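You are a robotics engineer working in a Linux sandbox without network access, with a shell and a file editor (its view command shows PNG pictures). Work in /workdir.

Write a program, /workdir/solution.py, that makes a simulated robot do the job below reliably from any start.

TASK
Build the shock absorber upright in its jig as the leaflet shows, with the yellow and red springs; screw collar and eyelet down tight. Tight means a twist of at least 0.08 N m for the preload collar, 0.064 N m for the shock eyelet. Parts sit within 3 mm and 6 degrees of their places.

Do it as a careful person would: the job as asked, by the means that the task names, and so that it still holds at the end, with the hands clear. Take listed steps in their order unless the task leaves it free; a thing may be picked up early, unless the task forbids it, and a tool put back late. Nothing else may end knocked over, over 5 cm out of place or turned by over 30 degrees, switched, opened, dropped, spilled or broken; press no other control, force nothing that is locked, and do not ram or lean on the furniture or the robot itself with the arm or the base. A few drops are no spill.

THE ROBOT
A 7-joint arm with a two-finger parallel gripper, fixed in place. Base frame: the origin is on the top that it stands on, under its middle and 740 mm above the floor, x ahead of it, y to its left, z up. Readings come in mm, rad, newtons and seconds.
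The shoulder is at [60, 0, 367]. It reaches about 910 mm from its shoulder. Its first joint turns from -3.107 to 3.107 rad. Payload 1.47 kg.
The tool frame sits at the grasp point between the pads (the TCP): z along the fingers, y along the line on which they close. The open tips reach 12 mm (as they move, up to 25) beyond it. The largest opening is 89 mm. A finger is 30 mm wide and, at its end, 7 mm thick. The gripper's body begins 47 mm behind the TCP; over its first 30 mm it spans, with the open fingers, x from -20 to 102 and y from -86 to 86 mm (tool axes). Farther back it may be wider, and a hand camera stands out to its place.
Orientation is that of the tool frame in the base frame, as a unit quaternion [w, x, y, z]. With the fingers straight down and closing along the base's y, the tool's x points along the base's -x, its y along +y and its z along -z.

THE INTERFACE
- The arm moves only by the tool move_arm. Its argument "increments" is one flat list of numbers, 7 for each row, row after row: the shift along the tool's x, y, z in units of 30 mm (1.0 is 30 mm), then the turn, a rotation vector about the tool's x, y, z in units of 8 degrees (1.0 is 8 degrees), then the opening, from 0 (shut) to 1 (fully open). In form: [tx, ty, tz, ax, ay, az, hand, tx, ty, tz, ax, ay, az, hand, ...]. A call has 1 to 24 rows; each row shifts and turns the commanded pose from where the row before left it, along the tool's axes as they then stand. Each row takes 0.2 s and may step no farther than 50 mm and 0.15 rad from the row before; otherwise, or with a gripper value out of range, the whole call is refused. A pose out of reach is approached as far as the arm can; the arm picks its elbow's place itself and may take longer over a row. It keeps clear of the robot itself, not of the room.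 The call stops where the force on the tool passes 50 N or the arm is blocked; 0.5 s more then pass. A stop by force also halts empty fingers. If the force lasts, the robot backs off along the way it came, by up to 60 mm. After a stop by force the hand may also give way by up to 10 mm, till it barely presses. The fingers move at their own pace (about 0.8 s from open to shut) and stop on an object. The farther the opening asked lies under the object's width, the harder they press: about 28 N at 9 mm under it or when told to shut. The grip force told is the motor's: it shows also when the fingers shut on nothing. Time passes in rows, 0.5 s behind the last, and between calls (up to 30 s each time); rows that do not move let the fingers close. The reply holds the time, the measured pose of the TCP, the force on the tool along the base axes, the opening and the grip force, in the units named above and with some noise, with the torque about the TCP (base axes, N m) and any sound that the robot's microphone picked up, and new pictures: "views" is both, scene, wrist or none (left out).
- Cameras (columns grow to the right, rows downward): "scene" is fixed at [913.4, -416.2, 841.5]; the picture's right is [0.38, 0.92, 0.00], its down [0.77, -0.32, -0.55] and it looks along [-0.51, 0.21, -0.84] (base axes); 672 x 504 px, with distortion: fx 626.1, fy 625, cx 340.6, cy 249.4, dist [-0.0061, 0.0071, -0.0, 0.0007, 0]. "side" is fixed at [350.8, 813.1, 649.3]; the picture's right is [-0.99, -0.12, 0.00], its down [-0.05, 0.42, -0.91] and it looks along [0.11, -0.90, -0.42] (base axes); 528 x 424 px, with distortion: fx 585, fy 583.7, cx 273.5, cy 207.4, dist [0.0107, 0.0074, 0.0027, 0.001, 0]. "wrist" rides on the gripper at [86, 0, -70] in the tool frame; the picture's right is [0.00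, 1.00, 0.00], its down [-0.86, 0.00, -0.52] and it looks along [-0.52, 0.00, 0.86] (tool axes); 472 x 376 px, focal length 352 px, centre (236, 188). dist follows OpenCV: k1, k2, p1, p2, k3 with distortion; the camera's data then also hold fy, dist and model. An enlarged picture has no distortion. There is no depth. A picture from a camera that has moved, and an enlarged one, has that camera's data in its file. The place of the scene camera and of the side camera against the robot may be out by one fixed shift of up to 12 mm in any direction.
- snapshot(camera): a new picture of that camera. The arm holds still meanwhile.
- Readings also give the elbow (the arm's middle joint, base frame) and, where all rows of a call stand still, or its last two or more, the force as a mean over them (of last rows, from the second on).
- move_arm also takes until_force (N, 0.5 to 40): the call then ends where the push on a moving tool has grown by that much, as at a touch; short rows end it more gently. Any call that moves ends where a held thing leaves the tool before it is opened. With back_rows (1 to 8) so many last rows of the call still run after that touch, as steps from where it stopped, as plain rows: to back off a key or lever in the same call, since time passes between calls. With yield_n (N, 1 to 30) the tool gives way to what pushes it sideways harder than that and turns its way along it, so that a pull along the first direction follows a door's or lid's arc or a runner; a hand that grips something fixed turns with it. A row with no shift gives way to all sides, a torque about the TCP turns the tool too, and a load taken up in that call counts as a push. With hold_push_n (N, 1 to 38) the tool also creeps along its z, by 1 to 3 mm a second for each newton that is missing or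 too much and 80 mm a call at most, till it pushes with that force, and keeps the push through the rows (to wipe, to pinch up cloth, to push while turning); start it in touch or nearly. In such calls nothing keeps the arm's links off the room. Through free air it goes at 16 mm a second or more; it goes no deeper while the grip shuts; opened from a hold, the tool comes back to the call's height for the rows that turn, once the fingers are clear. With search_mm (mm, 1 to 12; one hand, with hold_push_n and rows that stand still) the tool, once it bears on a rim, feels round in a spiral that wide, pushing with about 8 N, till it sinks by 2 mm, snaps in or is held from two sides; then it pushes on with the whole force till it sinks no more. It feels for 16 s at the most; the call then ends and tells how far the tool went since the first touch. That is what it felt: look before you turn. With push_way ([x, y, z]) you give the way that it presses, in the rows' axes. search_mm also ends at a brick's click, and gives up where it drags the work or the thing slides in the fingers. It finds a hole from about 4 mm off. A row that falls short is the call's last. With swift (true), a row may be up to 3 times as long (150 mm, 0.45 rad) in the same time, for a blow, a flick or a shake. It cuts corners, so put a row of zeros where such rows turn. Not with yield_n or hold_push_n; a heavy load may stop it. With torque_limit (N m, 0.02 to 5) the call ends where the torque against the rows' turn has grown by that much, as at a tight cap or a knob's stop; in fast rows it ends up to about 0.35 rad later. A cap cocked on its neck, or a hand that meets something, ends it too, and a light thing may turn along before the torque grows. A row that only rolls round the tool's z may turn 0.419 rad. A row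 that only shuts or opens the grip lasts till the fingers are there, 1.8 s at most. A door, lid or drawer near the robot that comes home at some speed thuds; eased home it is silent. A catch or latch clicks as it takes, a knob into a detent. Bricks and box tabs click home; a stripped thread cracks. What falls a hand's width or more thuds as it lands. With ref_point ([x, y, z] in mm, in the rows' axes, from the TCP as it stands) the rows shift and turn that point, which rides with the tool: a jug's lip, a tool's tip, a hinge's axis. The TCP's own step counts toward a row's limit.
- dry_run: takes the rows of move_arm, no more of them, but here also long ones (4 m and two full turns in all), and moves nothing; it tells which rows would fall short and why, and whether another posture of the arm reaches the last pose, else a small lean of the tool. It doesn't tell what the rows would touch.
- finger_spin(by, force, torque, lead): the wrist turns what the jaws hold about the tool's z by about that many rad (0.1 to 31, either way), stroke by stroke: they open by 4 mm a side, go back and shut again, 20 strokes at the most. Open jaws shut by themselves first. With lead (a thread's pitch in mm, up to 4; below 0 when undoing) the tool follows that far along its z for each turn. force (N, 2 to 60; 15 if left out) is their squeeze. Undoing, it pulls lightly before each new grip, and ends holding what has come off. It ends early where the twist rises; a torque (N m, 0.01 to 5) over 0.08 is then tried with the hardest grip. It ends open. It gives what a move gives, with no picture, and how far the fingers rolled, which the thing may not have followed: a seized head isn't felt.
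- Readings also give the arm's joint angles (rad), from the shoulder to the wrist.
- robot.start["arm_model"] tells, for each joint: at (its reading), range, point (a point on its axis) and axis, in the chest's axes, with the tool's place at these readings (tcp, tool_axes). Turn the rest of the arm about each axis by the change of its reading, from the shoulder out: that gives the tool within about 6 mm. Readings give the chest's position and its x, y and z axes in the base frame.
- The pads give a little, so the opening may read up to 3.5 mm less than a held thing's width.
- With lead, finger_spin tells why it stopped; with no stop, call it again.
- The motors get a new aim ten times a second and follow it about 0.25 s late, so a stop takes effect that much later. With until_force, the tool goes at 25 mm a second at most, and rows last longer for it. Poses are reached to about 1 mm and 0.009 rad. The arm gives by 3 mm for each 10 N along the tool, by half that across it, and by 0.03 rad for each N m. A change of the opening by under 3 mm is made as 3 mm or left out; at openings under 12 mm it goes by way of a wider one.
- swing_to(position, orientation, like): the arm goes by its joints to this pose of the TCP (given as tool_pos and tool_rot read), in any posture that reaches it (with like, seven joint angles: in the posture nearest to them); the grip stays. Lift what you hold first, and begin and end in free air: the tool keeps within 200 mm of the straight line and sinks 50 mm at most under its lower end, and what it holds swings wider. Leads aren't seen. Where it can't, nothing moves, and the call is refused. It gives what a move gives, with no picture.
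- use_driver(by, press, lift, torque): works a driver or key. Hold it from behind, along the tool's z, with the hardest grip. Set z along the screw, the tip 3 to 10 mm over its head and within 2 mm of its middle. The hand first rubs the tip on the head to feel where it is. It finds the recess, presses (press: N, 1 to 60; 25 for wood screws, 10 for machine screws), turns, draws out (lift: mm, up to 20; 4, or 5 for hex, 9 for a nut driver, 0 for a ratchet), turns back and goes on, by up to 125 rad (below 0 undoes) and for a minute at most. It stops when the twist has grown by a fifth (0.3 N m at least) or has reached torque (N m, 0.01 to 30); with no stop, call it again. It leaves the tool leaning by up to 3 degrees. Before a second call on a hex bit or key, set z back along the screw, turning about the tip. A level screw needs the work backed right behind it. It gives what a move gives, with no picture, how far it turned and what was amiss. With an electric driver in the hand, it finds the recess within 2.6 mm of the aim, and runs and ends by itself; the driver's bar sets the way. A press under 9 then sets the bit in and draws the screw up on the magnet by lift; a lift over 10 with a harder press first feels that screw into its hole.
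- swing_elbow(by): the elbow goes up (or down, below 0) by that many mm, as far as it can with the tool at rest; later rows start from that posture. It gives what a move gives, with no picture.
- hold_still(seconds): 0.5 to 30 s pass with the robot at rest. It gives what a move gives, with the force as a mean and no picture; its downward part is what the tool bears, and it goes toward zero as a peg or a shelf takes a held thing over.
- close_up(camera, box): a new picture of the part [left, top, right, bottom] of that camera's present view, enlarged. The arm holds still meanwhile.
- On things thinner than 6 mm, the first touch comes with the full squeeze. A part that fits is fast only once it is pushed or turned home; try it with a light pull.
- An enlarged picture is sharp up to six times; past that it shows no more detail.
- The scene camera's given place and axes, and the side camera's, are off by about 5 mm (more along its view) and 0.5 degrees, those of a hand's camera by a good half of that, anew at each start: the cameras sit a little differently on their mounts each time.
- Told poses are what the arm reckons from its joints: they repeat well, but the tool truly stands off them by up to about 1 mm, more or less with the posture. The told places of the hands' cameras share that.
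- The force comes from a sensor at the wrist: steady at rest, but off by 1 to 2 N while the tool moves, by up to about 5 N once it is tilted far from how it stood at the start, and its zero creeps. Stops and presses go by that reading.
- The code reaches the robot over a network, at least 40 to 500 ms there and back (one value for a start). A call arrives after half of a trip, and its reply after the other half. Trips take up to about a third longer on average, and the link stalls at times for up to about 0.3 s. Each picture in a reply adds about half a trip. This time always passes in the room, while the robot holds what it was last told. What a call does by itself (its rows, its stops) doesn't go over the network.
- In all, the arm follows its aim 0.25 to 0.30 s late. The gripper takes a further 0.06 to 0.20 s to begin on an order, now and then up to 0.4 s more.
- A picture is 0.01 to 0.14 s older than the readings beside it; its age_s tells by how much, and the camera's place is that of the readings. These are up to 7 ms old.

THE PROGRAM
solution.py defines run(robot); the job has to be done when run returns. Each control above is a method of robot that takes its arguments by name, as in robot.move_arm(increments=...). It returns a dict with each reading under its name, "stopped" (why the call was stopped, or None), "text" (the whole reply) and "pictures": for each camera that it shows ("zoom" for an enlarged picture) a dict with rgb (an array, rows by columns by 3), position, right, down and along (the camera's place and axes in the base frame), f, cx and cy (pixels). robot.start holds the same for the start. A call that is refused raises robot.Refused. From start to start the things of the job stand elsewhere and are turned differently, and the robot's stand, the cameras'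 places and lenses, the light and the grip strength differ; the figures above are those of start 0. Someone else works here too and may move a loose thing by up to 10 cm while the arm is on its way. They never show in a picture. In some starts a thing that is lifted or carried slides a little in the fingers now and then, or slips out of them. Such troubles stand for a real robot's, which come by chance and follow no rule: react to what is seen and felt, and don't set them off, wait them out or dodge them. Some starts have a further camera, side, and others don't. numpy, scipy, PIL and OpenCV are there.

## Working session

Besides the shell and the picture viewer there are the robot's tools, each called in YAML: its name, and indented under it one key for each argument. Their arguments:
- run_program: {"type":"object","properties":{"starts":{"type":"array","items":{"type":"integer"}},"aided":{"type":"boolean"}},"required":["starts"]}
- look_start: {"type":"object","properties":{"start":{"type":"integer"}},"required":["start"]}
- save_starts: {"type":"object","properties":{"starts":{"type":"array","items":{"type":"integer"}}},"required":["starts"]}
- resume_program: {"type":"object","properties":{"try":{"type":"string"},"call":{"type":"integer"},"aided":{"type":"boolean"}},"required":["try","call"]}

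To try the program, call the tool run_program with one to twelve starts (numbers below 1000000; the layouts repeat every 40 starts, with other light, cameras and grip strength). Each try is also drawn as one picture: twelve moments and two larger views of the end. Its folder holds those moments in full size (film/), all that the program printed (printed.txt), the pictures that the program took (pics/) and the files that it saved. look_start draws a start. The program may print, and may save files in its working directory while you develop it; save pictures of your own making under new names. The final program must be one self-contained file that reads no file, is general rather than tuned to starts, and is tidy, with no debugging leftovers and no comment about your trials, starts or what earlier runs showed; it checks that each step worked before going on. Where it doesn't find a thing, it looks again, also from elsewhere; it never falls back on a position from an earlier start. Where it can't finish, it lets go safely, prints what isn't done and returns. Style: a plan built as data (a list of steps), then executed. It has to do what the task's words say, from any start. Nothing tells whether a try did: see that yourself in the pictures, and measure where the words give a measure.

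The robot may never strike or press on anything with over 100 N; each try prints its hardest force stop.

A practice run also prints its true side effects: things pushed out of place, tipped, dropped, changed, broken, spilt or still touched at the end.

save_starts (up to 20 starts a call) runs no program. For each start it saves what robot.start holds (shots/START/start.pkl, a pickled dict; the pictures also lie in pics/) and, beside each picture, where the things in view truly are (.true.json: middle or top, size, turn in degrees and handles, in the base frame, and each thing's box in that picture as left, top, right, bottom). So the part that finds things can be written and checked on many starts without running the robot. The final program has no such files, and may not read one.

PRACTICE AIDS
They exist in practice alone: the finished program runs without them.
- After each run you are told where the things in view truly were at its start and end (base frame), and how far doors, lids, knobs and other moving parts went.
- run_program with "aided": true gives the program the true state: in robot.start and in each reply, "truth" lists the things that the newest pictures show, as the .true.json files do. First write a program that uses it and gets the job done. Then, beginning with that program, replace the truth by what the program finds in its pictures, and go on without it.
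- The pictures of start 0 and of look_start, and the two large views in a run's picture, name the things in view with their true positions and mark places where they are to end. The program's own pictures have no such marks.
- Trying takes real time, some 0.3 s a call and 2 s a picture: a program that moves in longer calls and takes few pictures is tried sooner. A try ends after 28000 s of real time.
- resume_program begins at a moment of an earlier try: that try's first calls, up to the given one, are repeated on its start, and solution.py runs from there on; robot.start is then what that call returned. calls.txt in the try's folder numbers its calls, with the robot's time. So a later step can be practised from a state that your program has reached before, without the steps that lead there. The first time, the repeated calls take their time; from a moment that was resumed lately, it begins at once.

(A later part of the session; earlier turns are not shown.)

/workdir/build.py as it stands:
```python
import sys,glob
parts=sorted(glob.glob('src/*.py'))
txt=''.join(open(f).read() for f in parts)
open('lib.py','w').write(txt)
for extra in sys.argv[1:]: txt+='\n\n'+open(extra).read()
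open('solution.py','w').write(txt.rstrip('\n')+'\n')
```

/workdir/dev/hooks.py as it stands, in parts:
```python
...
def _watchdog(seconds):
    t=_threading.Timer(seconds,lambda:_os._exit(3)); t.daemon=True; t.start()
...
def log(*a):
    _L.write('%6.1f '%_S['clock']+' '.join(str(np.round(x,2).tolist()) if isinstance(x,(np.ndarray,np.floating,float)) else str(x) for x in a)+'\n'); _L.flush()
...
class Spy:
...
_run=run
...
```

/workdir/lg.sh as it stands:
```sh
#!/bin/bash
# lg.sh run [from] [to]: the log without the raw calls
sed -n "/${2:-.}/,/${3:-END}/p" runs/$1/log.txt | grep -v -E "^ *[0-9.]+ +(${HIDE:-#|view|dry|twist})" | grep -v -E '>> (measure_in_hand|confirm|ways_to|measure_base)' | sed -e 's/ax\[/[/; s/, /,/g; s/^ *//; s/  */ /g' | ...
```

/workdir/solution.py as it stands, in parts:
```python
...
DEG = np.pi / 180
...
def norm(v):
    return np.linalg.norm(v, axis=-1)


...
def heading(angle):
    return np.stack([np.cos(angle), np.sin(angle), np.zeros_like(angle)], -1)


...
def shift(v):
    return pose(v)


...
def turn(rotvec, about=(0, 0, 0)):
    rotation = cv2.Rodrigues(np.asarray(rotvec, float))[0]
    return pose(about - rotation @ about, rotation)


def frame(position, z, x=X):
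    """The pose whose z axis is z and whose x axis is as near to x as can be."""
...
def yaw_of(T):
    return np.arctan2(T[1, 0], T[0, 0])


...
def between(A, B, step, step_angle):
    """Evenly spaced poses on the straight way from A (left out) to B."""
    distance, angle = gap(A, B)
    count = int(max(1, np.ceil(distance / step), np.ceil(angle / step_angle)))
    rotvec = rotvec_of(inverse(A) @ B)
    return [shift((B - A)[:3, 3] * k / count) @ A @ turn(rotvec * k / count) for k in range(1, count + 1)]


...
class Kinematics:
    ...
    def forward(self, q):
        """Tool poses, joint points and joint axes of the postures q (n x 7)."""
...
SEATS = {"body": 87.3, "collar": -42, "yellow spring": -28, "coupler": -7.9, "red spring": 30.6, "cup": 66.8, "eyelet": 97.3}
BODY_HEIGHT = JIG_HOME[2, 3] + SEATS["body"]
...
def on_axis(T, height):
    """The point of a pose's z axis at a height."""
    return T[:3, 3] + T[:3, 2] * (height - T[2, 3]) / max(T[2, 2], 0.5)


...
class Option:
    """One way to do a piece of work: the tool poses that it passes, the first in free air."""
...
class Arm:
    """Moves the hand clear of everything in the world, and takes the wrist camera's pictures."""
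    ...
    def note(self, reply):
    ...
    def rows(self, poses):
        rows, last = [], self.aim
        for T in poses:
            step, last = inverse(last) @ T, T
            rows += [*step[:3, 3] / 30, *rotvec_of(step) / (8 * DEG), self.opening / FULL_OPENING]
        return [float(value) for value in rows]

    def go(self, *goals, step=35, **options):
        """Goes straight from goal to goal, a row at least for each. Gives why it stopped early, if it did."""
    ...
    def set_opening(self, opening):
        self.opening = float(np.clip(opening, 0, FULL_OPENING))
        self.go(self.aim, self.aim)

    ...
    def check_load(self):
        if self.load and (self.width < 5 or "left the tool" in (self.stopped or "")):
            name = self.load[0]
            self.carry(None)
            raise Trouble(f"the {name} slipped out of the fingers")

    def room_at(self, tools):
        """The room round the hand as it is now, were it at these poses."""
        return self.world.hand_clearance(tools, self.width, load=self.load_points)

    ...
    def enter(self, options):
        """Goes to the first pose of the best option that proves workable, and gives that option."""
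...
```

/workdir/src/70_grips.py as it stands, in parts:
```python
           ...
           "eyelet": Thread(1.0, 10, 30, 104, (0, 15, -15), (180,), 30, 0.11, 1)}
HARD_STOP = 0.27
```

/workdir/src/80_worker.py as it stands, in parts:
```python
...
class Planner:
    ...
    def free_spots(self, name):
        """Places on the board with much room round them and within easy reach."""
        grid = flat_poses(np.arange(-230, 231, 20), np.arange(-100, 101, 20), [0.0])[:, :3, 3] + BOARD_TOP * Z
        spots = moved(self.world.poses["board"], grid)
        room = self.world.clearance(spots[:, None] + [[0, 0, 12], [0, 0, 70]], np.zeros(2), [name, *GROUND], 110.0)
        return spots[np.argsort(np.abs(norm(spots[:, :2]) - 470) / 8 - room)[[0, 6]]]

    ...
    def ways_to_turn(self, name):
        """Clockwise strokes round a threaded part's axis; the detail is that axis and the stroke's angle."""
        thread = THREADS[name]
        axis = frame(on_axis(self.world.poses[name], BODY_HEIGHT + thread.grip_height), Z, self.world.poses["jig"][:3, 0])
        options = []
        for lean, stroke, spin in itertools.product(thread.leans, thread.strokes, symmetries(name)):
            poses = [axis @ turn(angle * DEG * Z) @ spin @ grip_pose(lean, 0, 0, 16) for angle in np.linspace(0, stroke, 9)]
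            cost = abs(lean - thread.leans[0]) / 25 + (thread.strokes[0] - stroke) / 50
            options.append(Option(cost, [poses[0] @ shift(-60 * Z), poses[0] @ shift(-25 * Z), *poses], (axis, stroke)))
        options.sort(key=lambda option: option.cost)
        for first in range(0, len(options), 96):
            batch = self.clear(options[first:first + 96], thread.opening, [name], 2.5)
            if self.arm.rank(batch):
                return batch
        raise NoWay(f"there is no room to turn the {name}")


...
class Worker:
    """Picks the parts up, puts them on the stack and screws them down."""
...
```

```bash
cd /workdir; HIDE='view' W=230 ./lg.sh 034_start25 '>> pick:cup' '>> survey' | head -60 | cut -c1-220
```

```text
677.0 >> pick:cup
680.6 #478 move_ 2 [401.4,40.7,322.8] F [-0.05,-0.21,0.04] T [0.04,-0.02,-0.01] w 53.6 q [0.06,-0.11,0.09,2.14,-0.04,1.48,2.73] 
682.0 #479 swing 0 [368.5,5.3,219.2] F [0.1,-0.5,0.0] T [0.07,0.01,-0.05] w 53.6 q [0.4,0.1,-0.37,2.26,0.0,1.36,2.73] 
683.4 #480 swing 0 [335.8,-30.4,139.9] F [0.0,-0.4,0.1] T [0.06,-0.03,-0.05] w 53.6 q [0.88,0.39,-0.86,2.36,0.1,1.18,2.8] 
684.3 #481 swing 0 [335.7,-30.6,115.9] F [0.1,-0.4,0.1] T [0.05,-0.02,-0.04] w 53.6 q [0.84,0.47,-0.81,2.36,0.15,1.12,2.77] 
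685.1 #482 move_ 1 [335.6,-30.3,116.2] F [0.05,-0.38,0.07] T [0.04,-0.01,-0.03] w 53.6 q [0.85,0.47,-0.81,2.36,0.15,1.12,2.77] 
685.1 entered cost 2.15 of 24 last [335.5,-30.3,41.1] [-0.6,-0.183,-0.778] yaw-167.2 x [-0.76,-0.17,0.63] [(0.17,-40),53.8]
686.2 #484 move_ 2 [335.6,-30.3,116.2] F [0.05,-0.4,0.08] T [0.05,-0.01,-0.05] w 53.6 q [0.85,0.47,-0.81,2.36,0.15,1.12,2.77] 
686.2 fit cup 0.88 [329.9,-32.4,15.7] [-0.028,0.029,0.999] yaw-0.7 d [-0.32,0.1,-0.0] r [0.0,0.0,-0.0] TRUE [330.0,-33.0,15.0] tilt0 yaw-38.0
689.6 #486 move_ 13 {'until_force': 7} [334.7,-30.2,54.6] F [0.1,-0.2,0.1] T [0.03,-0.01,-0.02] w 53.6 q [0.75,0.66,-0.68,2.33,0.28,0.99,2.7] 
691.6 #487 move_ 7 {'until_force': 7} [334.6,-29.9,40.1] F [0.1,-0.5,0.2] T [0.07,-0.02,-0.06] w 53.6 q [0.73,0.7,-0.65,2.32,0.31,0.96,2.69] 
693.2 #488 move_ 2 [334.5,-30.0,40.0] F [0.01,-0.46,0.08] T [0.07,-0.02,-0.05] w 37.6 q [0.73,0.7,-0.65,2.32,0.31,0.96,2.69] 
694.5 #489 move_ 3 [334.7,-30.0,52.8] F [0.0,-0.3,-0.3] T [0.04,0.02,-0.04] w 37.6 q [0.75,0.66,-0.67,2.33,0.29,0.98,2.7] 
696.1 #490 move_ 5 [334.8,-30.1,115.5] F [-0.1,-0.4,-0.1] T [0.05,-0.02,-0.04] w 37.6 q [0.85,0.47,-0.81,2.36,0.15,1.12,2.77] 
696.1 fit cup 0.86 [-11.8,0.8,21.6] [0.623,-0.029,-0.782] yaw-160.8 d [-0.54,0.84,-0.45] r [-1.37,1.5,-1.08] TRUE [330.0,-32.0,91.0] tilt5 yaw-38.0
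696.1 best cup 0.90 [-12.2,0.9,21.9] [0.643,-0.097,-0.76] yaw-162.0 0.6s
696.1 >> put_on:cup
696.1 !! put_on the arm finds no way to get there
696.1 !! assemble the arm finds no way to get there
696.1 >> recover:
702.4 #492 move_ 3 [334.9,-30.0,115.3] F [-0.12,-0.43,-0.16] T [0.05,-0.03,-0.05] w 37.6 q [0.85,0.47,-0.81,2.36,0.15,1.12,2.77] 
704.2 #493 move_ 6 [334.7,-30.1,300.0] F [-0.2,-0.3,-0.5] T [0.04,0.0,-0.03] w 37.6 q [0.99,-0.1,-0.93,2.21,-0.21,1.66,3.05] 
704.2 >> set_down:
706.2 #494 swing 0 [444.1,-9.3,207.0] F [-0.2,0.1,0.1] T [0.01,-0.04,0.01] w 37.6 q [0.64,0.36,-0.49,2.03,-0.23,1.35,2.93] 
707.5 #495 swing 0 [553.6,12.1,114.5] F [-0.2,-0.2,0.1] T [0.04,-0.05,0.01] w 37.6 q [0.29,0.79,-0.14,1.56,-0.26,1.33,2.66] 
708.4 #496 move_ 1 [553.4,11.7,114.9] F [-0.19,-0.09,0.14] T [0.04,-0.05,0.01] w 37.6 q [0.29,0.78,-0.14,1.57,-0.26,1.33,2.66] 
708.4 entered cost 1.18 of 47 last [553.5,11.7,40.2] [-0.416,-0.416,-0.809] yaw-135.0 x [-0.57,-0.57,0.59] []
711.5 #498 move_ 12 {'until_force': 5} [553.3,11.6,55.5] F [-0.2,-0.1,0.1] T [0.03,-0.04,0.01] w 37.6 q [0.29,0.91,-0.14,1.54,-0.25,1.24,2.67] 
714.0 #499 move_ 9 {'until_force': 4} [553.2,11.8,41.1] F [-0.3,0.0,0.9] T [0.02,-0.04,0.0] w 37.6 q [0.29,0.94,-0.14,1.53,-0.25,1.22,2.68] stopped in row 9: the force on the tool changed by as much as was asked; the com
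715.2 #500 move_ 2 [553.2,11.8,41.1] F [-0.3,-0.13,0.33] T [0.03,-0.05,0.0] w 51.6 q [0.29,0.94,-0.14,1.53,-0.25,1.22,2.68] 
715.2 letgo cup [550.4,10.1,16.6] [-0.01,-0.049,0.999] yaw30.0 height -165.1
716.8 #501 move_ 5 [553.3,10.8,115.1] F [-0.1,-0.1,0.3] T [0.03,-0.04,-0.02] w 51.6 q [0.3,0.78,-0.16,1.57,-0.24,1.33,2.64] 
718.9 #502 move_ 7 [553.7,11.4,329.8] F [0.0,-0.1,-0.2] T [0.02,0.0,0.0] w 51.6 q [0.35,0.53,-0.21,1.36,-0.26,1.78,2.51] 
719.9 #503 move_ 2 [553.9,11.4,329.7] F [-0.24,-0.16,0.27] T [0.03,-0.05,0.0] w 51.6 q [0.35,0.53,-0.21,1.35,-0.26,1.78,2.51] 
720.7 #504 move_ 1 [553.8,11.4,329.7] F [-0.25,-0.17,0.24] T [0.04,-0.05,0.0] w 51.6 q [0.35,0.53,-0.21,1.35,-0.26,1.78,2.51] 
720.7 >> survey:
779.2 >> pick:cup
781.2 #543 move_ 2 [430.5,92.4,322.9] F [0.2,-1.03,-0.36] T [0.18,0.04,0.0] w 54.8 q [0.08,-0.24,-0.04,2.33,0.39,1.16,-1.66] 
783.0 #544 swing 0 [550.5,8.0,115.8] F [0.0,-1.4,-0.8] T [0.23,0.02,-0.03] w 54.8 q [-0.27,0.62,0.12,1.85,0.46,1.05,-2.53] 
783.9 #545 move_ 1 [550.3,7.7,116.4] F [0.17,-1.32,-0.42] T [0.22,0.02,-0.04] w 54.8 q [-0.27,0.62,0.12,1.85,0.46,1.04,-2.53] 
783.9 entered cost 0.89 of 8 last [550.3,7.8,41.4] [-0.211,0.483,-0.85] yaw118.6 x [-0.41,0.75,0.53] [(0.0,-33),53.8]
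785.0 #547 move_ 2 [550.3,7.7,116.4] F [0.15,-1.33,-0.44] T [0.22,0.04,-0.03] w 54.8 q [-0.27,0.62,0.12,1.85,0.46,1.04,-2.53] 
785.0 fit cup 0.94 [550.6,10.4,15.8] [-0.045,0.002,0.999] yaw-0.5 d [0.43,0.33,-0.0] r [-0.0,0.0,-0.0] TRUE [550.0,10.0,15.0] tilt0 yaw-6.0
788.4 #549 move_ 13 {'until_force': 7} [551.5,7.8,54.8] F [0.0,-1.4,-0.7] T [0.24,0.01,-0.04] w 54.8 q [-0.27,0.76,0.13,1.83,0.46,0.93,-2.57] 
790.4 #550 move_ 7 {'until_force': 7} [551.6,7.7,40.7] F [0.1,-1.3,-0.4] T [0.21,0.01,-0.04] w 54.8 q [-0.27,0.79,0.13,1.81,0.47,0.91,-2.58] 
791.8 #551 move_ 2 [551.5,7.7,40.8] F [0.02,-1.39,-0.4] T [0.21,0.02,-0.03] w 38.0 q [-0.27,0.79,0.13,1.81,0.47,0.91,-2.58] 
793.0 #552 move_ 3 [551.2,7.8,52.4] F [0.2,-1.3,-0.9] T [0.23,0.04,-0.03] w 38.0 q [-0.28,0.76,0.13,1.83,0.46,0.93,-2.57] 
794.7 #553 move_ 5 [551.6,7.8,117.1] F [0.2,-1.5,-0.7] T [0.24,0.02,-0.04] w 38.0 q [-0.29,0.62,0.13,1.85,0.44,1.05,-2.51] 
794.7 fit cup 0.90 [-11.3,1.0,22.4] [0.526,0.005,-0.85] yaw114.1 d [-0.59,0.98,-0.39] r [0.07,1.05,0.06] TRUE [551.0,10.0,92.0] tilt0 yaw-7.0
794.7 best cup 0.91 [-11.9,1.0,23.0] [0.534,0.019,-0.845] yaw114.3 0.9s
794.7 >> put_on:cup
797.9 #555 swing 0 [399.5,73.7,259.6] F [0.2,-1.5,-0.6] T [0.25,0.02,-0.01] w 38.0 q [-0.05,-0.2,-0.04,2.5,0.59,1.1,-2.22] 
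798.7 #556 move_ 1 [399.8,73.5,259.4] F [0.16,-1.44,-0.69] T [0.23,0.02,-0.01] w 38.0 q [-0.05,-0.2,-0.04,2.5,0.59,1.1,-2.22] 
798.7 entered cost 0.49 of 24 last [400.0,73.3,206.1] [-0.11,0.515,-0.85] yaw102.4 x [-0.18,0.83,0.53] []
800.3 #559 move_ 4 [437.5,40.3,259.1] F [0.2,-1.3,-0.7] T [0.22,0.03,-0.02] w 38.0 q [-0.09,-0.06,-0.08,2.35,0.56,1.14,-2.26] 
802.2 #562 move_ 5 [379.3,28.9,259.8] F [0.3,-1.4,-0.6] T [0.22,0.04,0.0] w 38.0 q [-0.11,-0.24,-0.12,2.53,0.52,1.15,-2.3] 
803.4 #564 move_ 2 [400.0,73.7,259.4] F [0.3,-1.3,-0.8] T [0.24,0.03,-0.01] w 38.0 q [-0.04,-0.2,-0.05,2.5,0.59,1.1,-2.22] 
803.4 best body 0.79 [400.5,75.0,114.4] [0.004,0.006,1.0] yaw-0.3 0.8s
805.0 #565 move_ 1 [400.7,72.8,248.7] F [0.3,-1.6,-0.5] T [0.24,0.03,0.0] w 38.0 q [-0.04,-0.17,-0.05,2.51,0.6,1.07,-2.24] 
805.0 fit cup 0.85 [-11.2,0.7,22.6] [0.519,0.015,-0.855] yaw114.4 d [0.05,-0.22,0.22] r [0.48,0.51,0.29] TRUE [400.0,76.0,223.0] tilt1 yaw-22.0
```

```bash
cd /workdir; python3 - <<'EOF'
def sub(f,a,b):
    s=open('src/'+f).read(); assert s.count(a)==1,(f,a,s.count(a)); open('src/'+f,'w').write(s.replace(a,b))
sub('80_worker.py','''        axis = frame(on_axis(self.world.poses[name], BODY_HEIGHT + thread.grip_height), Z, self.world.poses["jig"][:3, 0])
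''','''        way = heading(yaw_of(self.world.poses["jig"]) - PAD_GIVE)
        axis = frame(on_axis(self.world.poses[name], BODY_HEIGHT + thread.grip_height), Z, way)
''')
sub('70_grips.py','HARD_STOP = 0.27\n','HARD_STOP = 0.27\nPAD_GIVE = 2.5 * DEG\n')
EOF
cat > dev/drops.py <<'EOF'
_DR={}; _rng=None
def _release(arm,poses):
    name=arm.load[0]; rows=np.array(arm.rows(poses)).reshape(-1,7); rows[-3:,6]=min(1,(arm.width+9)/89)
    reply=arm.robot.move_arm(increments=[float(x) for x in rows.ravel()]); arm.aim=poses[-1]; arm.note(reply)
    log('!! INJECTED drop',name,arm.tool[:3,3])
    arm.opening=arm.width+2
    load=arm.load; arm.load=None; arm.go(arm.aim,arm.aim,arm.aim); arm.set_opening(0); arm.load=load; arm.check_load()
_swing=Arm.swing
def _sw(self,posture):
    if self.load and _S['tag'].startswith('put_on') and _DR.get(self.load[0])=='swing':
        way=self.kinematics.forward(np.linspace(self.joints,posture,9)[1:])[0]
        if norm((way[0]-way[-1])[:2,3])>40:
            _DR.pop(self.load[0])
            poses=[T for A,B in zip((self.aim,*way),way) for T in between(A,B,35,0.14)][:24]
            _release(self,poses[:int(_rng.integers(3,len(poses)+1))])
    return _swing(self,posture)
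Arm.swing=_sw
_mb=Worker.measure_base
def _mb2(self,name):
    _mb(self,name)
    if _DR.get(name) in ('above','swing'):
        _DR.pop(name); _release(self.arm,[shift([*_rng.normal(0,5,2),0])@self.arm.aim]*3)
Worker.measure_base=_mb2
_po=Worker.put_on
def _po2(self,name):
    if _DR.get(name)=='invert':
        _DR.pop(name); arm=self.arm; opts=[]
        for spot,b in itertools.product(self.planner.free_spots(name),range(0,360,20)):
            tool=frame(spot+125*Z,-Z,heading(b*DEG))@turn(84*DEG*Y)
            if tool[2,0]>0: tool=frame(spot+125*Z,-Z,heading(b*DEG))@turn(-84*DEG*Y)
            if arm.room_at([tool])[0]>6: opts.append(Option(0,[tool]))
        arm.enter(opts); _release(arm,[arm.aim]*3)
    _po(self,name)
Worker.put_on=_po2
def run(robot):
    global _rng
    _watchdog(4500)
    _rng=np.random.default_rng(int(np.asarray(robot.start['pictures']['scene']['rgb']).sum()))
    for n in _rng.permutation(list(SEATS))[:4]:
        n=str(n); _DR[n]='invert' if n in('collar','cup') and _rng.random()<0.4 else 'above' if _rng.random()<0.25 else 'swing'
    print(dict(_DR))
    try: _run(Spy(robot))
    except Exception:
        log(traceback.format_exc()); print('CRASH',traceback.format_exc()[-600:])
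    log('END real %.0f cpu %.0f'%(time.time()-_t0,time.process_time()))
EOF
python3 build.py dev/hooks.py dev/drops.py; python3 -c "import ast;ast.parse(open('solution.py').read())"
```

```text
(no output)
```

run_program:
  starts: [33,34,35,36,37,38,0,1,4,7,9,10]
  aided: true

```text
start 33: the program ran to its end; ended at 1904 s after 1239 calls; force stops 0; side effects: none; picture: runs/035_start33/film.png
truly, at the start (base frame, mm): shock body middle [628.0, 286.0, 26.0], turned -90.0 degrees; short spring middle [643.0, 43.0, 22.0], turned -46.0 degrees; spring coupler middle [303.0, 317.0, 15.0], turned 165.0 degrees; long red spring middle [175.0, 304.0, 43.0], turned -147.0 degrees; spring cup middle [571.0, 215.0, 15.0], turned 89.0 degrees; preload collar middle [519.0, 66.0, 15.0], turned -22.0 degrees; shock eyelet middle [418.0, 345.0, 14.0], turned -140.0 degrees; long green spring middle [240.0, 150.0, 43.0], turned 180.0 degrees; shock kit board middle [450.0, 210.0, 12.0], turned 180.0 degrees
truly, at the end (base frame, mm): shock body middle [450.0, 175.0, 115.0], turned -5.0 degrees; short spring middle [449.0, 174.0, 87.0], turned -43.0 degrees; spring coupler middle [449.0, 175.0, 107.0], turned 98.0 degrees; long red spring middle [449.0, 176.0, 145.0], turned -168.0 degrees; spring cup middle [450.0, 175.0, 182.0], turned 65.0 degrees; preload collar middle [450.0, 175.0, 67.0], turned 137.0 degrees; shock eyelet middle [450.0, 175.0, 207.0], turned 178.0 degrees; shock jig middle [450.0, 175.0, 28.0], turned 177.0 degrees; shock kit board middle [450.0, 210.0, 12.0], turned 180.0 degrees; long green spring middle [240.0, 150.0, 43.0], turned 180.0 degrees; shock leaflet middle [523.0, -118.0, 133.0], turned -176.0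 degrees
{'red spring': 'swing', 'collar': 'swing', 'cup': 'swing', 'body': 'swing'}
Trouble: the body slipped out of the fingers.
Trouble: the collar slipped out of the fingers.
Trouble: the arm finds no way to get there.
Trouble: the coupler does not go down on to its seat.
Trouble: the red spring slipped out of the fingers.
Trouble: the fingers did not close on the cup as they should.
Trouble: the cup slipped out of the fingers.
The shock absorber is built.

start 34: the program ran to its end; ended at 1696 s after 1090 calls; force stops 0; side effects: none; picture: runs/035_start34/film.png
truly, at the start (base frame, mm): shock body middle [578.0, 236.0, 26.0], turned -90.0 degrees; short spring middle [625.0, 329.0, 21.0], turned -83.0 degrees; spring coupler middle [497.0, 43.0, 15.0], turned 115.0 degrees; long red spring middle [365.0, 281.0, 43.0], turned -136.0 degrees; spring cup middle [270.0, 316.0, 12.0], turned -90.0 degrees; preload collar middle [305.0, 82.0, 15.0], turned -30.0 degrees; shock eyelet middle [304.0, 17.0, 14.0], turned 0.0 degrees; shock leaflet middle [396.0, -164.0, 133.0], turned -165.0 degrees; shock jig middle [400.0, 125.0, 28.0], turned 180.0 degrees; shock kit board middle [400.0, 160.0, 12.0], turned 180.0 degrees; long green spring middle [190.0, 100.0, 43.0], turned 180.0 degrees
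truly, at the end (base frame, mm): shock body middle [399.0, 126.0, 115.0], turned -4.0 degrees; short spring middle [398.0, 126.0, 87.0], turned -142.0 degrees; spring coupler middle [399.0, 126.0, 107.0], turned 84.0 degrees; long red spring middle [399.0, 126.0, 145.0], turned -170.0 degrees; spring cup middle [399.0, 126.0, 182.0], turned 118.0 degrees; preload collar middle [399.0, 126.0, 67.0], turned 80.0 degrees; shock eyelet middle [399.0, 126.0, 207.0], turned 178.0 degrees; shock jig middle [399.0, 126.0, 28.0], turned 179.0 degrees; shock kit board middle [400.0, 160.0, 12.0], turned 180.0 degrees; long green spring middle [190.0, 100.0, 43.0], turned 180.0 degrees; shock leaflet middle [396.0, -164.0, 133.0], turned -165.0 degrees
{'body': 'swing', 'coupler': 'swing', 'cup': 'invert', 'collar': 'swing'}
Trouble: the body slipped out of the fingers.
Trouble: the collar slipped out of the fingers.
Trouble: the collar slipped out of the fingers.
Trouble: the fingers did not close on the collar as they should.
Trouble: the coupler slipped out of the fingers.
Trouble: the cup slipped out of the fingers.
The shock absorber is built.

start 35: the program ran to its end; ended at 1930 s after 1128 calls; force stops 0; side effects: none; picture: runs/035_start35/film.png
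truly, at the start (base frame, mm): shock body middle [628.0, 286.0, 26.0], turned -90.0 degrees; short spring middle [696.0, 101.0, 26.0], turned -77.0 degrees; spring coupler middle [519.0, 348.0, 15.0], turned -115.0 degrees; long red spring middle [331.0, 212.0, 43.0], turned 14.0 degrees; spring cup middle [238.0, 230.0, 15.0], turned 14.0 degrees; preload collar middle [288.0, 86.0, 15.0], turned 179.0 degrees; shock eyelet middle [432.0, 348.0, 14.0], turned -142.0 degrees; shock jig middle [450.0, 175.0, 28.0], turned 180.0 degrees; shock kit board middle [450.0, 210.0, 12.0], turned 180.0 degrees; long green spring middle [240.0, 150.0, 43.0], turned 180.0 degrees; shock leaflet middle [487.0, -96.0, 133.0], turned -180.0 degrees
truly, at the end (base frame, mm): shock body middle [450.0, 175.0, 115.0], turned 172.0 degrees; short spring middle [450.0, 175.0, 87.0], turned -99.0 degrees; spring coupler middle [450.0, 175.0, 107.0], turned -69.0 degrees; long red spring middle [450.0, 176.0, 145.0], turned 116.0 degrees; spring cup middle [450.0, 175.0, 182.0], turned -39.0 degrees; preload collar middle [450.0, 175.0, 67.0], turned 22.0 degrees; shock eyelet middle [450.0, 175.0, 207.0], turned 174.0 degrees; shock jig middle [450.0, 175.0, 28.0], turned 175.0 degrees; shock kit board middle [450.0, 210.0, 12.0], turned 180.0 degrees; shock leaflet middle [487.0, -96.0, 133.0], turned -180.0 degrees; long green spring middle [240.0, 150.0, 43.0], turned 180.0 degrees
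{'red spring': 'swing', 'coupler': 'swing', 'yellow spring': 'swing', 'eyelet': 'above'}
Trouble: the collar slipped out of the fingers.
Trouble: the arm finds no way to get there.
Trouble: the yellow spring slipped out of the fingers.
Trouble: the coupler slipped out of the fingers.
Trouble: the red spring slipped out of the fingers.
Trouble: the eyelet slipped out of the fingers.
The shock absorber is built.

start 36: the program ran to its end; ended at 1936 s after 1266 calls; force stops 0; side effects: none; picture: runs/035_start36/film.png
truly, at the start (base frame, mm): shock body middle [628.0, 286.0, 26.0], turned -90.0 degrees; short spring middle [609.0, 47.0, 22.0], turned -17.0 degrees; spring coupler middle [659.0, 119.0, 15.0], turned -63.0 degrees; long red spring middle [133.0, 244.0, 18.0], turned 91.0 degrees; spring cup middle [500.0, 53.0, 12.0], turned -179.0 degrees; preload collar middle [655.0, 352.0, 15.0], turned 57.0 degrees; shock eyelet middle [432.0, 339.0, 14.0], turned -121.0 degrees; shock leaflet middle [484.0, -125.0, 133.0], turned -177.0 degrees
truly, at the end (base frame, mm): shock body middle [449.0, 176.0, 115.0], turned -4.0 degrees; short spring middle [449.0, 176.0, 87.0], turned 20.0 degrees; spring coupler middle [449.0, 176.0, 107.0], turned -1.0 degrees; long red spring middle [449.0, 177.0, 145.0], turned 118.0 degrees; spring cup middle [449.0, 176.0, 182.0], turned 124.0 degrees; preload collar middle [449.0, 176.0, 67.0], turned -2.0 degrees; shock eyelet middle [449.0, 176.0, 207.0], turned 178.0 degrees; shock jig middle [449.0, 176.0, 28.0], turned 179.0 degrees; shock kit board middle [450.0, 210.0, 12.0], turned 180.0 degrees; long green spring middle [240.0, 150.0, 43.0], turned 180.0 degrees; shock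 leaflet middle [484.0, -125.0, 133.0], turned -177.0 degrees
{'body': 'swing', 'yellow spring': 'swing', 'cup': 'invert', 'eyelet': 'swing'}
Trouble: the body slipped out of the fingers.
Trouble: the arm finds no way to get there.
Trouble: the yellow spring slipped out of the fingers.
Trouble: the coupler does not go down on to its seat.
Trouble: the fingers did not close on the coupler as they should.
Trouble: the cup slipped out of the fingers.
Trouble: the eyelet slipped out of the fingers.
The shock absorber is built.

start 37: the program ran to its end; ended at 2514 s after 1244 calls; force stops 0; side effects: none; picture: runs/035_start37/film.png
truly, at the start (base frame, mm): shock body middle [578.0, 186.0, 26.0], turned -90.0 degrees; short spring middle [598.0, -57.0, 22.0], turned -86.0 degrees; spring coupler middle [460.0, -16.0, 15.0], turned -62.0 degrees; long red spring middle [547.0, 34.0, 43.0], turned 41.0 degrees; spring cup middle [305.0, -32.0, 15.0], turned -103.0 degrees; preload collar middle [444.0, 242.0, 15.0], turned -74.0 degrees; shock eyelet middle [303.0, 285.0, 6.0], turned 28.0 degrees; shock kit board middle [400.0, 110.0, 12.0], turned 180.0 degrees; shock jig middle [400.0, 75.0, 28.0], turned 180.0 degrees; long green spring middle [190.0, 50.0, 43.0], turned 180.0 degrees
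truly, at the end (base frame, mm): shock body middle [399.0, 76.0, 115.0], turned 176.0 degrees; short spring middle [399.0, 76.0, 87.0], turned -37.0 degrees; spring coupler middle [400.0, 76.0, 107.0], turned -44.0 degrees; long red spring middle [401.0, 76.0, 145.0], turned 43.0 degrees; spring cup middle [400.0, 76.0, 182.0], turned 147.0 degrees; preload collar middle [399.0, 76.0, 67.0], turned -107.0 degrees; shock eyelet middle [594.0, 32.0, 17.0], turned 93.0 degrees; shock jig middle [399.0, 76.0, 28.0], turned 177.0 degrees; shock kit board middle [400.0, 110.0, 12.0], turned 180.0 degrees; shock leaflet middle [416.0, -234.0, 133.0], turned -177.0 degrees
{'cup': 'invert', 'eyelet': 'swing', 'body': 'swing', 'collar': 'swing'}
Trouble: the body slipped out of the fingers.
Trouble: the collar slipped out of the fingers.
Trouble: the collar slipped out of the fingers.
Trouble: the fingers did not close on the yellow spring as they should.
Trouble: the yellow spring slipped out of the fingers.
Trouble: the coupler slipped out of the fingers.
Trouble: the cup slipped out of the fingers.
Trouble: the cup slipped out of the fingers.
Trouble: the cup slipped out of the fingers.
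Trouble: the eyelet slipped out of the fingers.
Trouble: there is no grip by which the eyelet can be put on.
Not done: put the eyelet on; screw the eyelet down tight; take the hand away.

start 38: the program ran to its end; ended at 1519 s after 1008 calls; force stops 0; side effects: none; picture: runs/035_start38/film.png
truly, at the start (base frame, mm): shock body middle [628.0, 236.0, 26.0], turned -90.0 degrees; short spring middle [649.0, 81.0, 26.0], turned 151.0 degrees; spring coupler middle [532.0, 69.0, 15.0], turned -86.0 degrees; long red spring middle [302.0, 49.0, 43.0], turned 93.0 degrees; spring cup middle [320.0, 163.0, 15.0], turned -42.0 degrees; preload collar middle [418.0, 321.0, 12.0], turned 40.0 degrees; shock eyelet middle [215.0, 273.0, 14.0], turned 59.0 degrees; shock kit board middle [450.0, 160.0, 12.0], turned 180.0 degrees; shock jig middle [450.0, 125.0, 28.0], turned 180.0 degrees; long green spring middle [240.0, 100.0, 43.0], turned 180.0 degrees
truly, at the end (base frame, mm): shock body middle [451.0, 125.0, 115.0], turned 172.0 degrees; short spring middle [451.0, 125.0, 87.0], turned 128.0 degrees; spring coupler middle [451.0, 125.0, 107.0], turned -61.0 degrees; long red spring middle [451.0, 126.0, 145.0], turned 65.0 degrees; spring cup middle [451.0, 125.0, 182.0], turned -41.0 degrees; preload collar middle [451.0, 125.0, 67.0], turned -28.0 degrees; shock eyelet middle [451.0, 125.0, 207.0], turned -6.0 degrees; shock jig middle [451.0, 125.0, 28.0], turned 175.0 degrees; shock kit board middle [450.0, 160.0, 12.0], turned 180.0 degrees; long green spring middle [240.0, 100.0, 43.0], turned 180.0 degrees; shock leaflet middle [377.0, -182.0, 133.0], turned 167.0 degrees
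{'coupler': 'above', 'collar': 'invert', 'body': 'above', 'yellow spring': 'swing'}
Trouble: the collar slipped out of the fingers.
Trouble: the yellow spring slipped out of the fingers.
Trouble: the coupler slipped out of the fingers.
Trouble: the cup slipped out of the fingers.
The shock absorber is built.

start 0: the program ran to its end; ended at 1746 s after 966 calls; force stops 0; side effects: none; picture: runs/035_start0/film.png
truly, at the start (base frame, mm): shock body middle [611.0, -348.0, 26.0], turned -135.0 degrees; short spring middle [549.0, -159.0, 22.0], turned 127.0 degrees; spring coupler middle [521.0, -379.0, 15.0], turned 79.0 degrees; long red spring middle [282.0, -91.0, 43.0], turned 162.0 degrees; spring cup middle [402.0, -98.0, 15.0], turned 169.0 degrees; preload collar middle [220.0, -268.0, 15.0], turned -121.0 degrees; shock eyelet middle [540.0, -220.0, 14.0], turned -114.0 degrees; long green spring middle [240.0, -170.0, 43.0], turned 135.0 degrees; shock kit board middle [431.0, -276.0, 12.0], turned 135.0 degrees; shock jig middle [407.0, -300.0, 28.0], turned 135.0 degrees
truly, at the end (base frame, mm): shock body middle [406.0, -300.0, 115.0], turned 128.0 degrees; short spring middle [406.0, -299.0, 87.0], turned -140.0 degrees; spring coupler middle [406.0, -300.0, 107.0], turned 82.0 degrees; long red spring middle [406.0, -300.0, 145.0], turned 119.0 degrees; spring cup middle [406.0, -299.0, 182.0], turned -178.0 degrees; preload collar middle [406.0, -300.0, 67.0], turned -85.0 degrees; shock eyelet middle [406.0, -300.0, 207.0], turned 130.0 degrees; shock jig middle [406.0, -300.0, 28.0], turned 131.0 degrees; shock kit board middle [431.0, -275.0, 12.0], turned 135.0 degrees; long green spring middle [240.0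, -169.0, 43.0], turned 135.0 degrees; shock leaflet middle [150.0, -481.0, 133.0], turned 128.0 degrees
{'yellow spring': 'swing', 'red spring': 'swing', 'coupler': 'swing', 'cup': 'invert'}
Trouble: the yellow spring slipped out of the fingers.
Trouble: the coupler slipped out of the fingers.
Trouble: the red spring slipped out of the fingers.
Trouble: the cup slipped out of the fingers.
The shock absorber is built.

start 1: the program ran to its end; ended at 932 s after 500 calls; force stops 0; side effects: none; picture: runs/035_start1/film.png
truly, at the start (base frame, mm): shock body middle [678.0, 186.0, 26.0], turned -90.0 degrees; short spring middle [415.0, 274.0, 22.0], turned -87.0 degrees; spring coupler middle [519.0, -21.0, 15.0], turned -38.0 degrees; long red spring middle [295.0, -12.0, 43.0], turned 62.0 degrees; spring cup middle [334.0, 251.0, 15.0], turned -134.0 degrees; preload collar middle [764.0, 254.0, 15.0], turned -180.0 degrees; shock eyelet middle [422.0, 15.0, 14.0], turned 43.0 degrees; long green spring middle [290.0, 50.0, 43.0], turned 180.0 degrees; shock kit board middle [500.0, 110.0, 12.0], turned 180.0 degrees
truly, at the end (base frame, mm): shock body middle [666.0, 140.0, 21.0], turned -83.0 degrees; short spring middle [415.0, 274.0, 22.0], turned -87.0 degrees; spring coupler middle [519.0, -21.0, 15.0], turned -38.0 degrees; long red spring middle [295.0, -12.0, 43.0], turned 62.0 degrees; spring cup middle [334.0, 251.0, 15.0], turned -134.0 degrees; preload collar middle [764.0, 254.0, 15.0], turned -180.0 degrees; shock eyelet middle [422.0, 15.0, 14.0], turned 43.0 degrees; shock jig middle [500.0, 75.0, 28.0], turned 180.0 degrees; shock kit board middle [500.0, 110.0, 12.0], turned 180.0 degrees; long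 green spring middle [290.0, 50.0, 43.0], turned 180.0 degrees; shock leaflet middle [517.0, -211.0, 133.0], turned 176.0 degrees
{'yellow spring': 'swing', 'cup': 'swing', 'body': 'swing', 'collar': 'invert'}
Trouble: the body slipped out of the fingers.
Trouble: there is no room to grip the body.
Trouble: there is no room to grip the body.
Trouble: there is no room to grip the body.
Trouble: there is no room to grip the body.
Trouble: there is no room to grip the body.
Trouble: there is no room to grip the body.
Trouble: there is no room to grip the body.
Trouble: there is no room to grip the body.
Trouble: there is no room to grip the body.
Trouble: there is no room to grip the body.
Not done: stand the body in the jig; put the preload collar on; screw the preload collar down tight; put the yellow spring on; put the spring coupler on; put the red spring on; put the spring cup on; see how the jig is turned; put the eyelet on; screw the eyelet down tight; take the hand away.

start 4: the program ran to its end; ended at 1696 s after 1003 calls; force stops 0; side effects: none; picture: runs/035_start4/film.png
truly, at the start (base frame, mm): shock body middle [678.0, 136.0, 26.0], turned -90.0 degrees; short spring middle [608.0, 225.0, 22.0], turned -148.0 degrees; spring coupler middle [564.0, -103.0, 11.0], turned -34.0 degrees; long red spring middle [695.0, -78.0, 43.0], turned 80.0 degrees; spring cup middle [368.0, 51.0, 15.0], turned 123.0 degrees; preload collar middle [650.0, 46.0, 15.0], turned -171.0 degrees; shock eyelet middle [448.0, 223.0, 8.0], turned 61.0 degrees; shock kit board middle [500.0, 60.0, 12.0], turned 180.0 degrees; long green spring middle [290.0, 0.0, 43.0], turned 180.0 degrees; shock jig middle [500.0, 25.0, 28.0], turned 180.0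 degrees
truly, at the end (base frame, mm): shock body middle [499.0, 26.0, 115.0], turned 174.0 degrees; short spring middle [499.0, 27.0, 87.0], turned 158.0 degrees; spring coupler middle [499.0, 26.0, 107.0], turned -21.0 degrees; long red spring middle [499.0, 27.0, 145.0], turned 114.0 degrees; spring cup middle [499.0, 26.0, 182.0], turned 17.0 degrees; preload collar middle [499.0, 26.0, 67.0], turned -7.0 degrees; shock eyelet middle [499.0, 26.0, 207.0], turned -4.0 degrees; shock jig middle [499.0, 26.0, 28.0], turned 177.0 degrees; shock kit board middle [500.0, 60.0, 12.0], turned 180.0 degrees; shock leaflet middle [540.0, -289.0, 133.0], turned -178.0 degrees; long green spring middle [290.0, 0.0, 43.0], turned 180.0 degrees
{'collar': 'invert', 'eyelet': 'swing', 'body': 'swing', 'cup': 'invert'}
Trouble: the body slipped out of the fingers.
Trouble: the collar slipped out of the fingers.
Trouble: the cup slipped out of the fingers.
Trouble: the eyelet slipped out of the fingers.
The shock absorber is built.

start 7: the program ran to its end; ended at 1379 s after 941 calls; force stops 0; side effects: none; picture: runs/035_start7/film.png
truly, at the start (base frame, mm): shock body middle [628.0, 236.0, 26.0], turned -90.0 degrees; short spring middle [630.0, 13.0, 26.0], turned -22.0 degrees; spring coupler middle [428.0, 284.0, 15.0], turned 99.0 degrees; long red spring middle [266.0, 299.0, 43.0], turned -175.0 degrees; spring cup middle [308.0, 32.0, 15.0], turned 102.0 degrees; preload collar middle [546.0, 100.0, 15.0], turned 36.0 degrees; shock eyelet middle [272.0, 213.0, 14.0], turned 49.0 degrees; shock kit board middle [450.0, 160.0, 12.0], turned 180.0 degrees; long green spring middle [240.0, 100.0, 43.0], turned 180.0 degrees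; shock jig middle [450.0, 125.0, 28.0], turned 180.0 degrees
truly, at the end (base frame, mm): shock body middle [450.0, 125.0, 115.0], turned 176.0 degrees; short spring middle [450.0, 125.0, 87.0], turned -39.0 degrees; spring coupler middle [450.0, 126.0, 107.0], turned 169.0 degrees; long red spring middle [450.0, 125.0, 145.0], turned 149.0 degrees; spring cup middle [450.0, 126.0, 182.0], turned -50.0 degrees; preload collar middle [450.0, 125.0, 67.0], turned 76.0 degrees; shock eyelet middle [450.0, 125.0, 207.0], turned -2.0 degrees; shock jig middle [450.0, 125.0, 28.0], turned 179.0 degrees; shock kit board middle [450.0, 160.0, 12.0], turned 180.0 degrees; long green spring middle [240.0, 100.0, 43.0], turned 180.0 degrees; shock leaflet middle [371.0, -166.0, 133.0], turned 173.0 degrees
{'cup': 'invert', 'eyelet': 'swing', 'collar': 'invert', 'coupler': 'swing'}
Trouble: the collar slipped out of the fingers.
Trouble: the coupler slipped out of the fingers.
Trouble: the cup slipped out of the fingers.
Trouble: the eyelet slipped out of the fingers.
The shock absorber is built.

start 9: the program ran to its end; ended at 1582 s after 1070 calls; force stops 0; side effects: none; picture: runs/035_start9/film.png
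truly, at the start (base frame, mm): shock body middle [678.0, 186.0, 26.0], turned -90.0 degrees; short spring middle [730.0, 13.0, 26.0], turned 149.0 degrees; spring coupler middle [661.0, 6.0, 15.0], turned -169.0 degrees; long red spring middle [395.0, -73.0, 24.0], turned -129.0 degrees; spring cup middle [451.0, 257.0, 15.0], turned 54.0 degrees; preload collar middle [491.0, -19.0, 15.0], turned 53.0 degrees; shock eyelet middle [553.0, -12.0, 14.0], turned 106.0 degrees; long green spring middle [290.0, 50.0, 43.0], turned 180.0 degrees; shock jig middle [500.0, 75.0, 28.0], turned 180.0 degrees; shock kit board middle [500.0, 110.0, 12.0], turned 180.0 degrees
truly, at the end (base frame, mm): shock body middle [499.0, 76.0, 115.0], turned 177.0 degrees; short spring middle [499.0, 76.0, 87.0], turned 77.0 degrees; spring coupler middle [498.0, 77.0, 107.0], turned -171.0 degrees; long red spring middle [498.0, 77.0, 145.0], turned 106.0 degrees; spring cup middle [499.0, 76.0, 182.0], turned 26.0 degrees; preload collar middle [499.0, 76.0, 67.0], turned 99.0 degrees; shock eyelet middle [499.0, 76.0, 207.0], turned 179.0 degrees; shock jig middle [499.0, 76.0, 28.0], turned 179.0 degrees; shock kit board middle [500.0, 110.0, 12.0], turned 180.0 degrees; long green spring middle [290.0, 50.0, 43.0], turned 180.0 degrees; shock leaflet middle [600.0, -218.0, 133.0], turned 176.0 degrees
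{'cup': 'swing', 'collar': 'swing', 'red spring': 'swing', 'yellow spring': 'swing'}
Trouble: the collar slipped out of the fingers.
Trouble: the collar slipped out of the fingers.
Trouble: the yellow spring slipped out of the fingers.
Trouble: the red spring slipped out of the fingers.
Trouble: the cup slipped out of the fingers.
Trouble: the rod is not where it was seen.
The shock absorber is built.

start 10: the program ran to its end; ended at 1909 s after 1119 calls; force stops 1, the hardest at 50 N; side effects: none; picture: runs/035_start10/film.png
truly, at the start (base frame, mm): shock body middle [678.0, 286.0, 26.0], turned -90.0 degrees; short spring middle [649.0, 48.0, 22.0], turned 29.0 degrees; spring coupler middle [507.0, 67.0, 15.0], turned 63.0 degrees; long red spring middle [535.0, 320.0, 43.0], turned -29.0 degrees; spring cup middle [240.0, 279.0, 15.0], turned 6.0 degrees; preload collar middle [689.0, 348.0, 15.0], turned 27.0 degrees; shock eyelet middle [481.0, 341.0, 14.0], turned 13.0 degrees; long green spring middle [290.0, 150.0, 43.0], turned 180.0 degrees; shock kit board middle [500.0, 210.0, 12.0], turned 180.0 degrees; shock jig middle [500.0, 175.0, 28.0], turned 180.0 degrees
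truly, at the end (base frame, mm): shock body middle [501.0, 175.0, 115.0], turned 176.0 degrees; short spring middle [501.0, 175.0, 87.0], turned 38.0 degrees; spring coupler middle [501.0, 176.0, 107.0], turned 58.0 degrees; long red spring middle [501.0, 177.0, 145.0], turned -26.0 degrees; spring cup middle [501.0, 176.0, 182.0], turned -123.0 degrees; preload collar middle [501.0, 175.0, 67.0], turned 51.0 degrees; shock eyelet middle [515.0, 270.0, 14.0], turned 17.0 degrees; shock jig middle [500.0, 175.0, 28.0], turned 178.0 degrees; shock kit board middle [500.0, 210.0, 12.0], turned 180.0 degrees; long green spring middle [290.0, 150.0, 43.0], turned 180.0 degrees
{'yellow spring': 'above', 'cup': 'invert', 'body': 'swing', 'eyelet': 'swing'}
Trouble: the body slipped out of the fingers.
Trouble: the jig is no longer where it was.
Trouble: the yellow spring is nowhere to be seen.
Trouble: the jig is no longer where it was.
Trouble: the arm was stopped: the force on the tool passed its limit at 50 N (the readings are from after the stop); the commanded pose is now the measured one.
Trouble: the arm was stopped: the arm was blocked; the commanded pose is now the measured one.
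Trouble: the jig is no longer where it was.
Trouble: the yellow spring is nowhere to be seen.
Trouble: the yellow spring slipped out of the fingers.
Trouble: the cup slipped out of the fingers.
Trouble: the eyelet slipped out of the fingers.
Not done: put the eyelet on; screw the eyelet down tight; take the hand away.
```

```bash
cd /workdir; for s in 33 35 36; do echo == $s; grep -v -E ' view | dry ' runs/035_start$s/log.txt | grep -B9 -m1 '!! .*no way to get there' | sed -e 's/, /,/g; s/^ *//; s/  */ /g' | cut -c1-190; done
```

```text
== 33
454.3 #290 move_ 13 {'until_force': 7} [503.2,325.3,50.1] F [-0.2,1.3,0.0] T [-0.11,-0.03,-0.09] w 58.1 q [0.91,0.86,-0.02,1.76,-1.06,0.96,-0.66] 
456.3 #291 move_ 7 {'until_force': 7} [503.3,325.7,36.4] F [0.1,1.3,0.0] T [-0.11,0.01,-0.12] w 58.1 q [0.91,0.89,-0.02,1.74,-1.07,0.95,-0.64] 
457.8 #292 move_ 2 [502.9,325.7,36.4] F [-0.06,1.11,0.61] T [-0.13,0.04,-0.15] w 40.8 q [0.91,0.89,-0.02,1.74,-1.06,0.96,-0.64] 
459.0 #293 move_ 3 [503.0,326.1,47.2] F [0.0,1.2,-0.4] T [-0.1,-0.02,-0.11] w 40.8 q [0.91,0.87,-0.02,1.75,-1.06,0.96,-0.66] 
460.6 #294 move_ 5 [502.8,326.1,111.5] F [0.0,1.2,-0.2] T [-0.1,0.0,-0.12] w 40.8 q [0.9,0.71,0.0,1.82,-1.02,1.02,-0.74] 
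460.6 >> measure_in_hand:
460.6 fit collar 0.88 [-11.6,0.5,22.9] ax[0.673,-0.005,-0.74] yaw95.2 d [0.14,0.5,-0.02] r [-0.26,0.86,-0.22] TRUE [520.0,309.0,104.0] tilt90 yaw46.0
460.6 best collar 0.90 [-11.3,0.5,22.6] ax[0.67,-0.004,-0.743] yaw95.1 0.7s
460.6 >> put_on:collar
460.6 !! put_on the arm finds no way to get there
== 35
328.3 #193 move_ 13 {'until_force': 7} [382.9,215.4,62.0] F [-0.2,-1.2,-0.2] T [0.15,0.01,-0.03] w 57.3 q [0.66,0.57,-0.02,2.09,-0.11,0.94,1.06] 
330.5 #194 move_ 7 {'until_force': 7} [383.1,215.5,47.7] F [-0.3,-1.2,0.1] T [0.17,-0.03,0.0] w 57.3 q [0.66,0.61,-0.02,2.08,-0.11,0.91,1.07] 
332.0 #195 move_ 2 [382.9,215.6,47.6] F [-0.27,-1.17,-0.24] T [0.17,0.02,-0.03] w 39.8 q [0.66,0.61,-0.02,2.09,-0.11,0.91,1.06] 
333.7 #196 move_ 4 [388.5,214.9,58.9] F [-0.3,-1.3,-0.6] T [0.16,0.0,-0.01] w 39.8 q [0.65,0.59,-0.02,2.08,-0.11,0.94,1.06] 
335.4 #197 move_ 5 [420.4,215.4,123.3] F [-0.4,-1.3,-0.7] T [0.16,-0.01,-0.01] w 39.8 q [0.63,0.5,-0.04,1.98,-0.11,1.12,1.0] 
335.4 >> measure_in_hand:
335.4 fit collar 0.89 [-11.6,0.2,23.8] ax[0.654,0.003,-0.756] yaw-37.2 d [0.32,0.2,0.58] r [0.13,2.15,0.07] TRUE [402.0,211.0,104.0] tilt57 yaw98.0
335.4 best collar 0.91 [-12.2,0.2,24.3] ax[0.663,0.001,-0.749] yaw-37.5 0.7s
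335.4 >> put_on:collar
335.4 !! put_on the arm finds no way to get there
== 36
238.2 #142 move_ 13 {'until_force': 7} [531.6,179.3,53.8] F [-0.2,0.0,-0.1] T [0.01,-0.01,0.0] w 40.1 q [0.18,0.61,0.22,2.12,-1.03,0.45,1.95] 
240.4 #143 move_ 8 {'until_force': 7} [531.8,179.4,39.5] F [-0.4,0.0,-0.2] T [0.0,-0.05,0.0] w 40.1 q [0.2,0.65,0.19,2.1,-1.06,0.43,1.98] 
241.8 #144 move_ 2 [531.7,179.4,39.6] F [-0.44,-0.03,0.14] T [-0.01,-0.07,0.0] w 23.1 q [0.2,0.65,0.19,2.1,-1.06,0.43,1.98] 
243.0 #145 move_ 3 [531.4,178.7,51.8] F [-0.2,0.0,-1.3] T [0.0,-0.02,-0.01] w 23.1 q [0.18,0.62,0.21,2.12,-1.03,0.44,1.95] 
244.8 #146 move_ 5 [532.4,179.1,114.1] F [-0.2,0.0,-1.4] T [0.0,-0.01,-0.01] w 23.1 q [0.12,0.45,0.3,2.18,-0.86,0.53,1.79] 
244.8 >> measure_in_hand:
244.8 fit body 0.75 [-21.2,0.1,14.1] ax[-0.978,-0.006,-0.21] yaw75.0 d [0.3,0.09,0.86] r [-0.87,3.08,0.07] TRUE [520.0,188.0,94.0] tilt96 yaw-136.0
244.8 best body 0.75 [-21.4,-0.0,14.5] ax[-0.978,-0.007,-0.209] yaw74.8 1.0s
244.8 >> put_on:body
244.8 !! put_on the arm finds no way to get there
```

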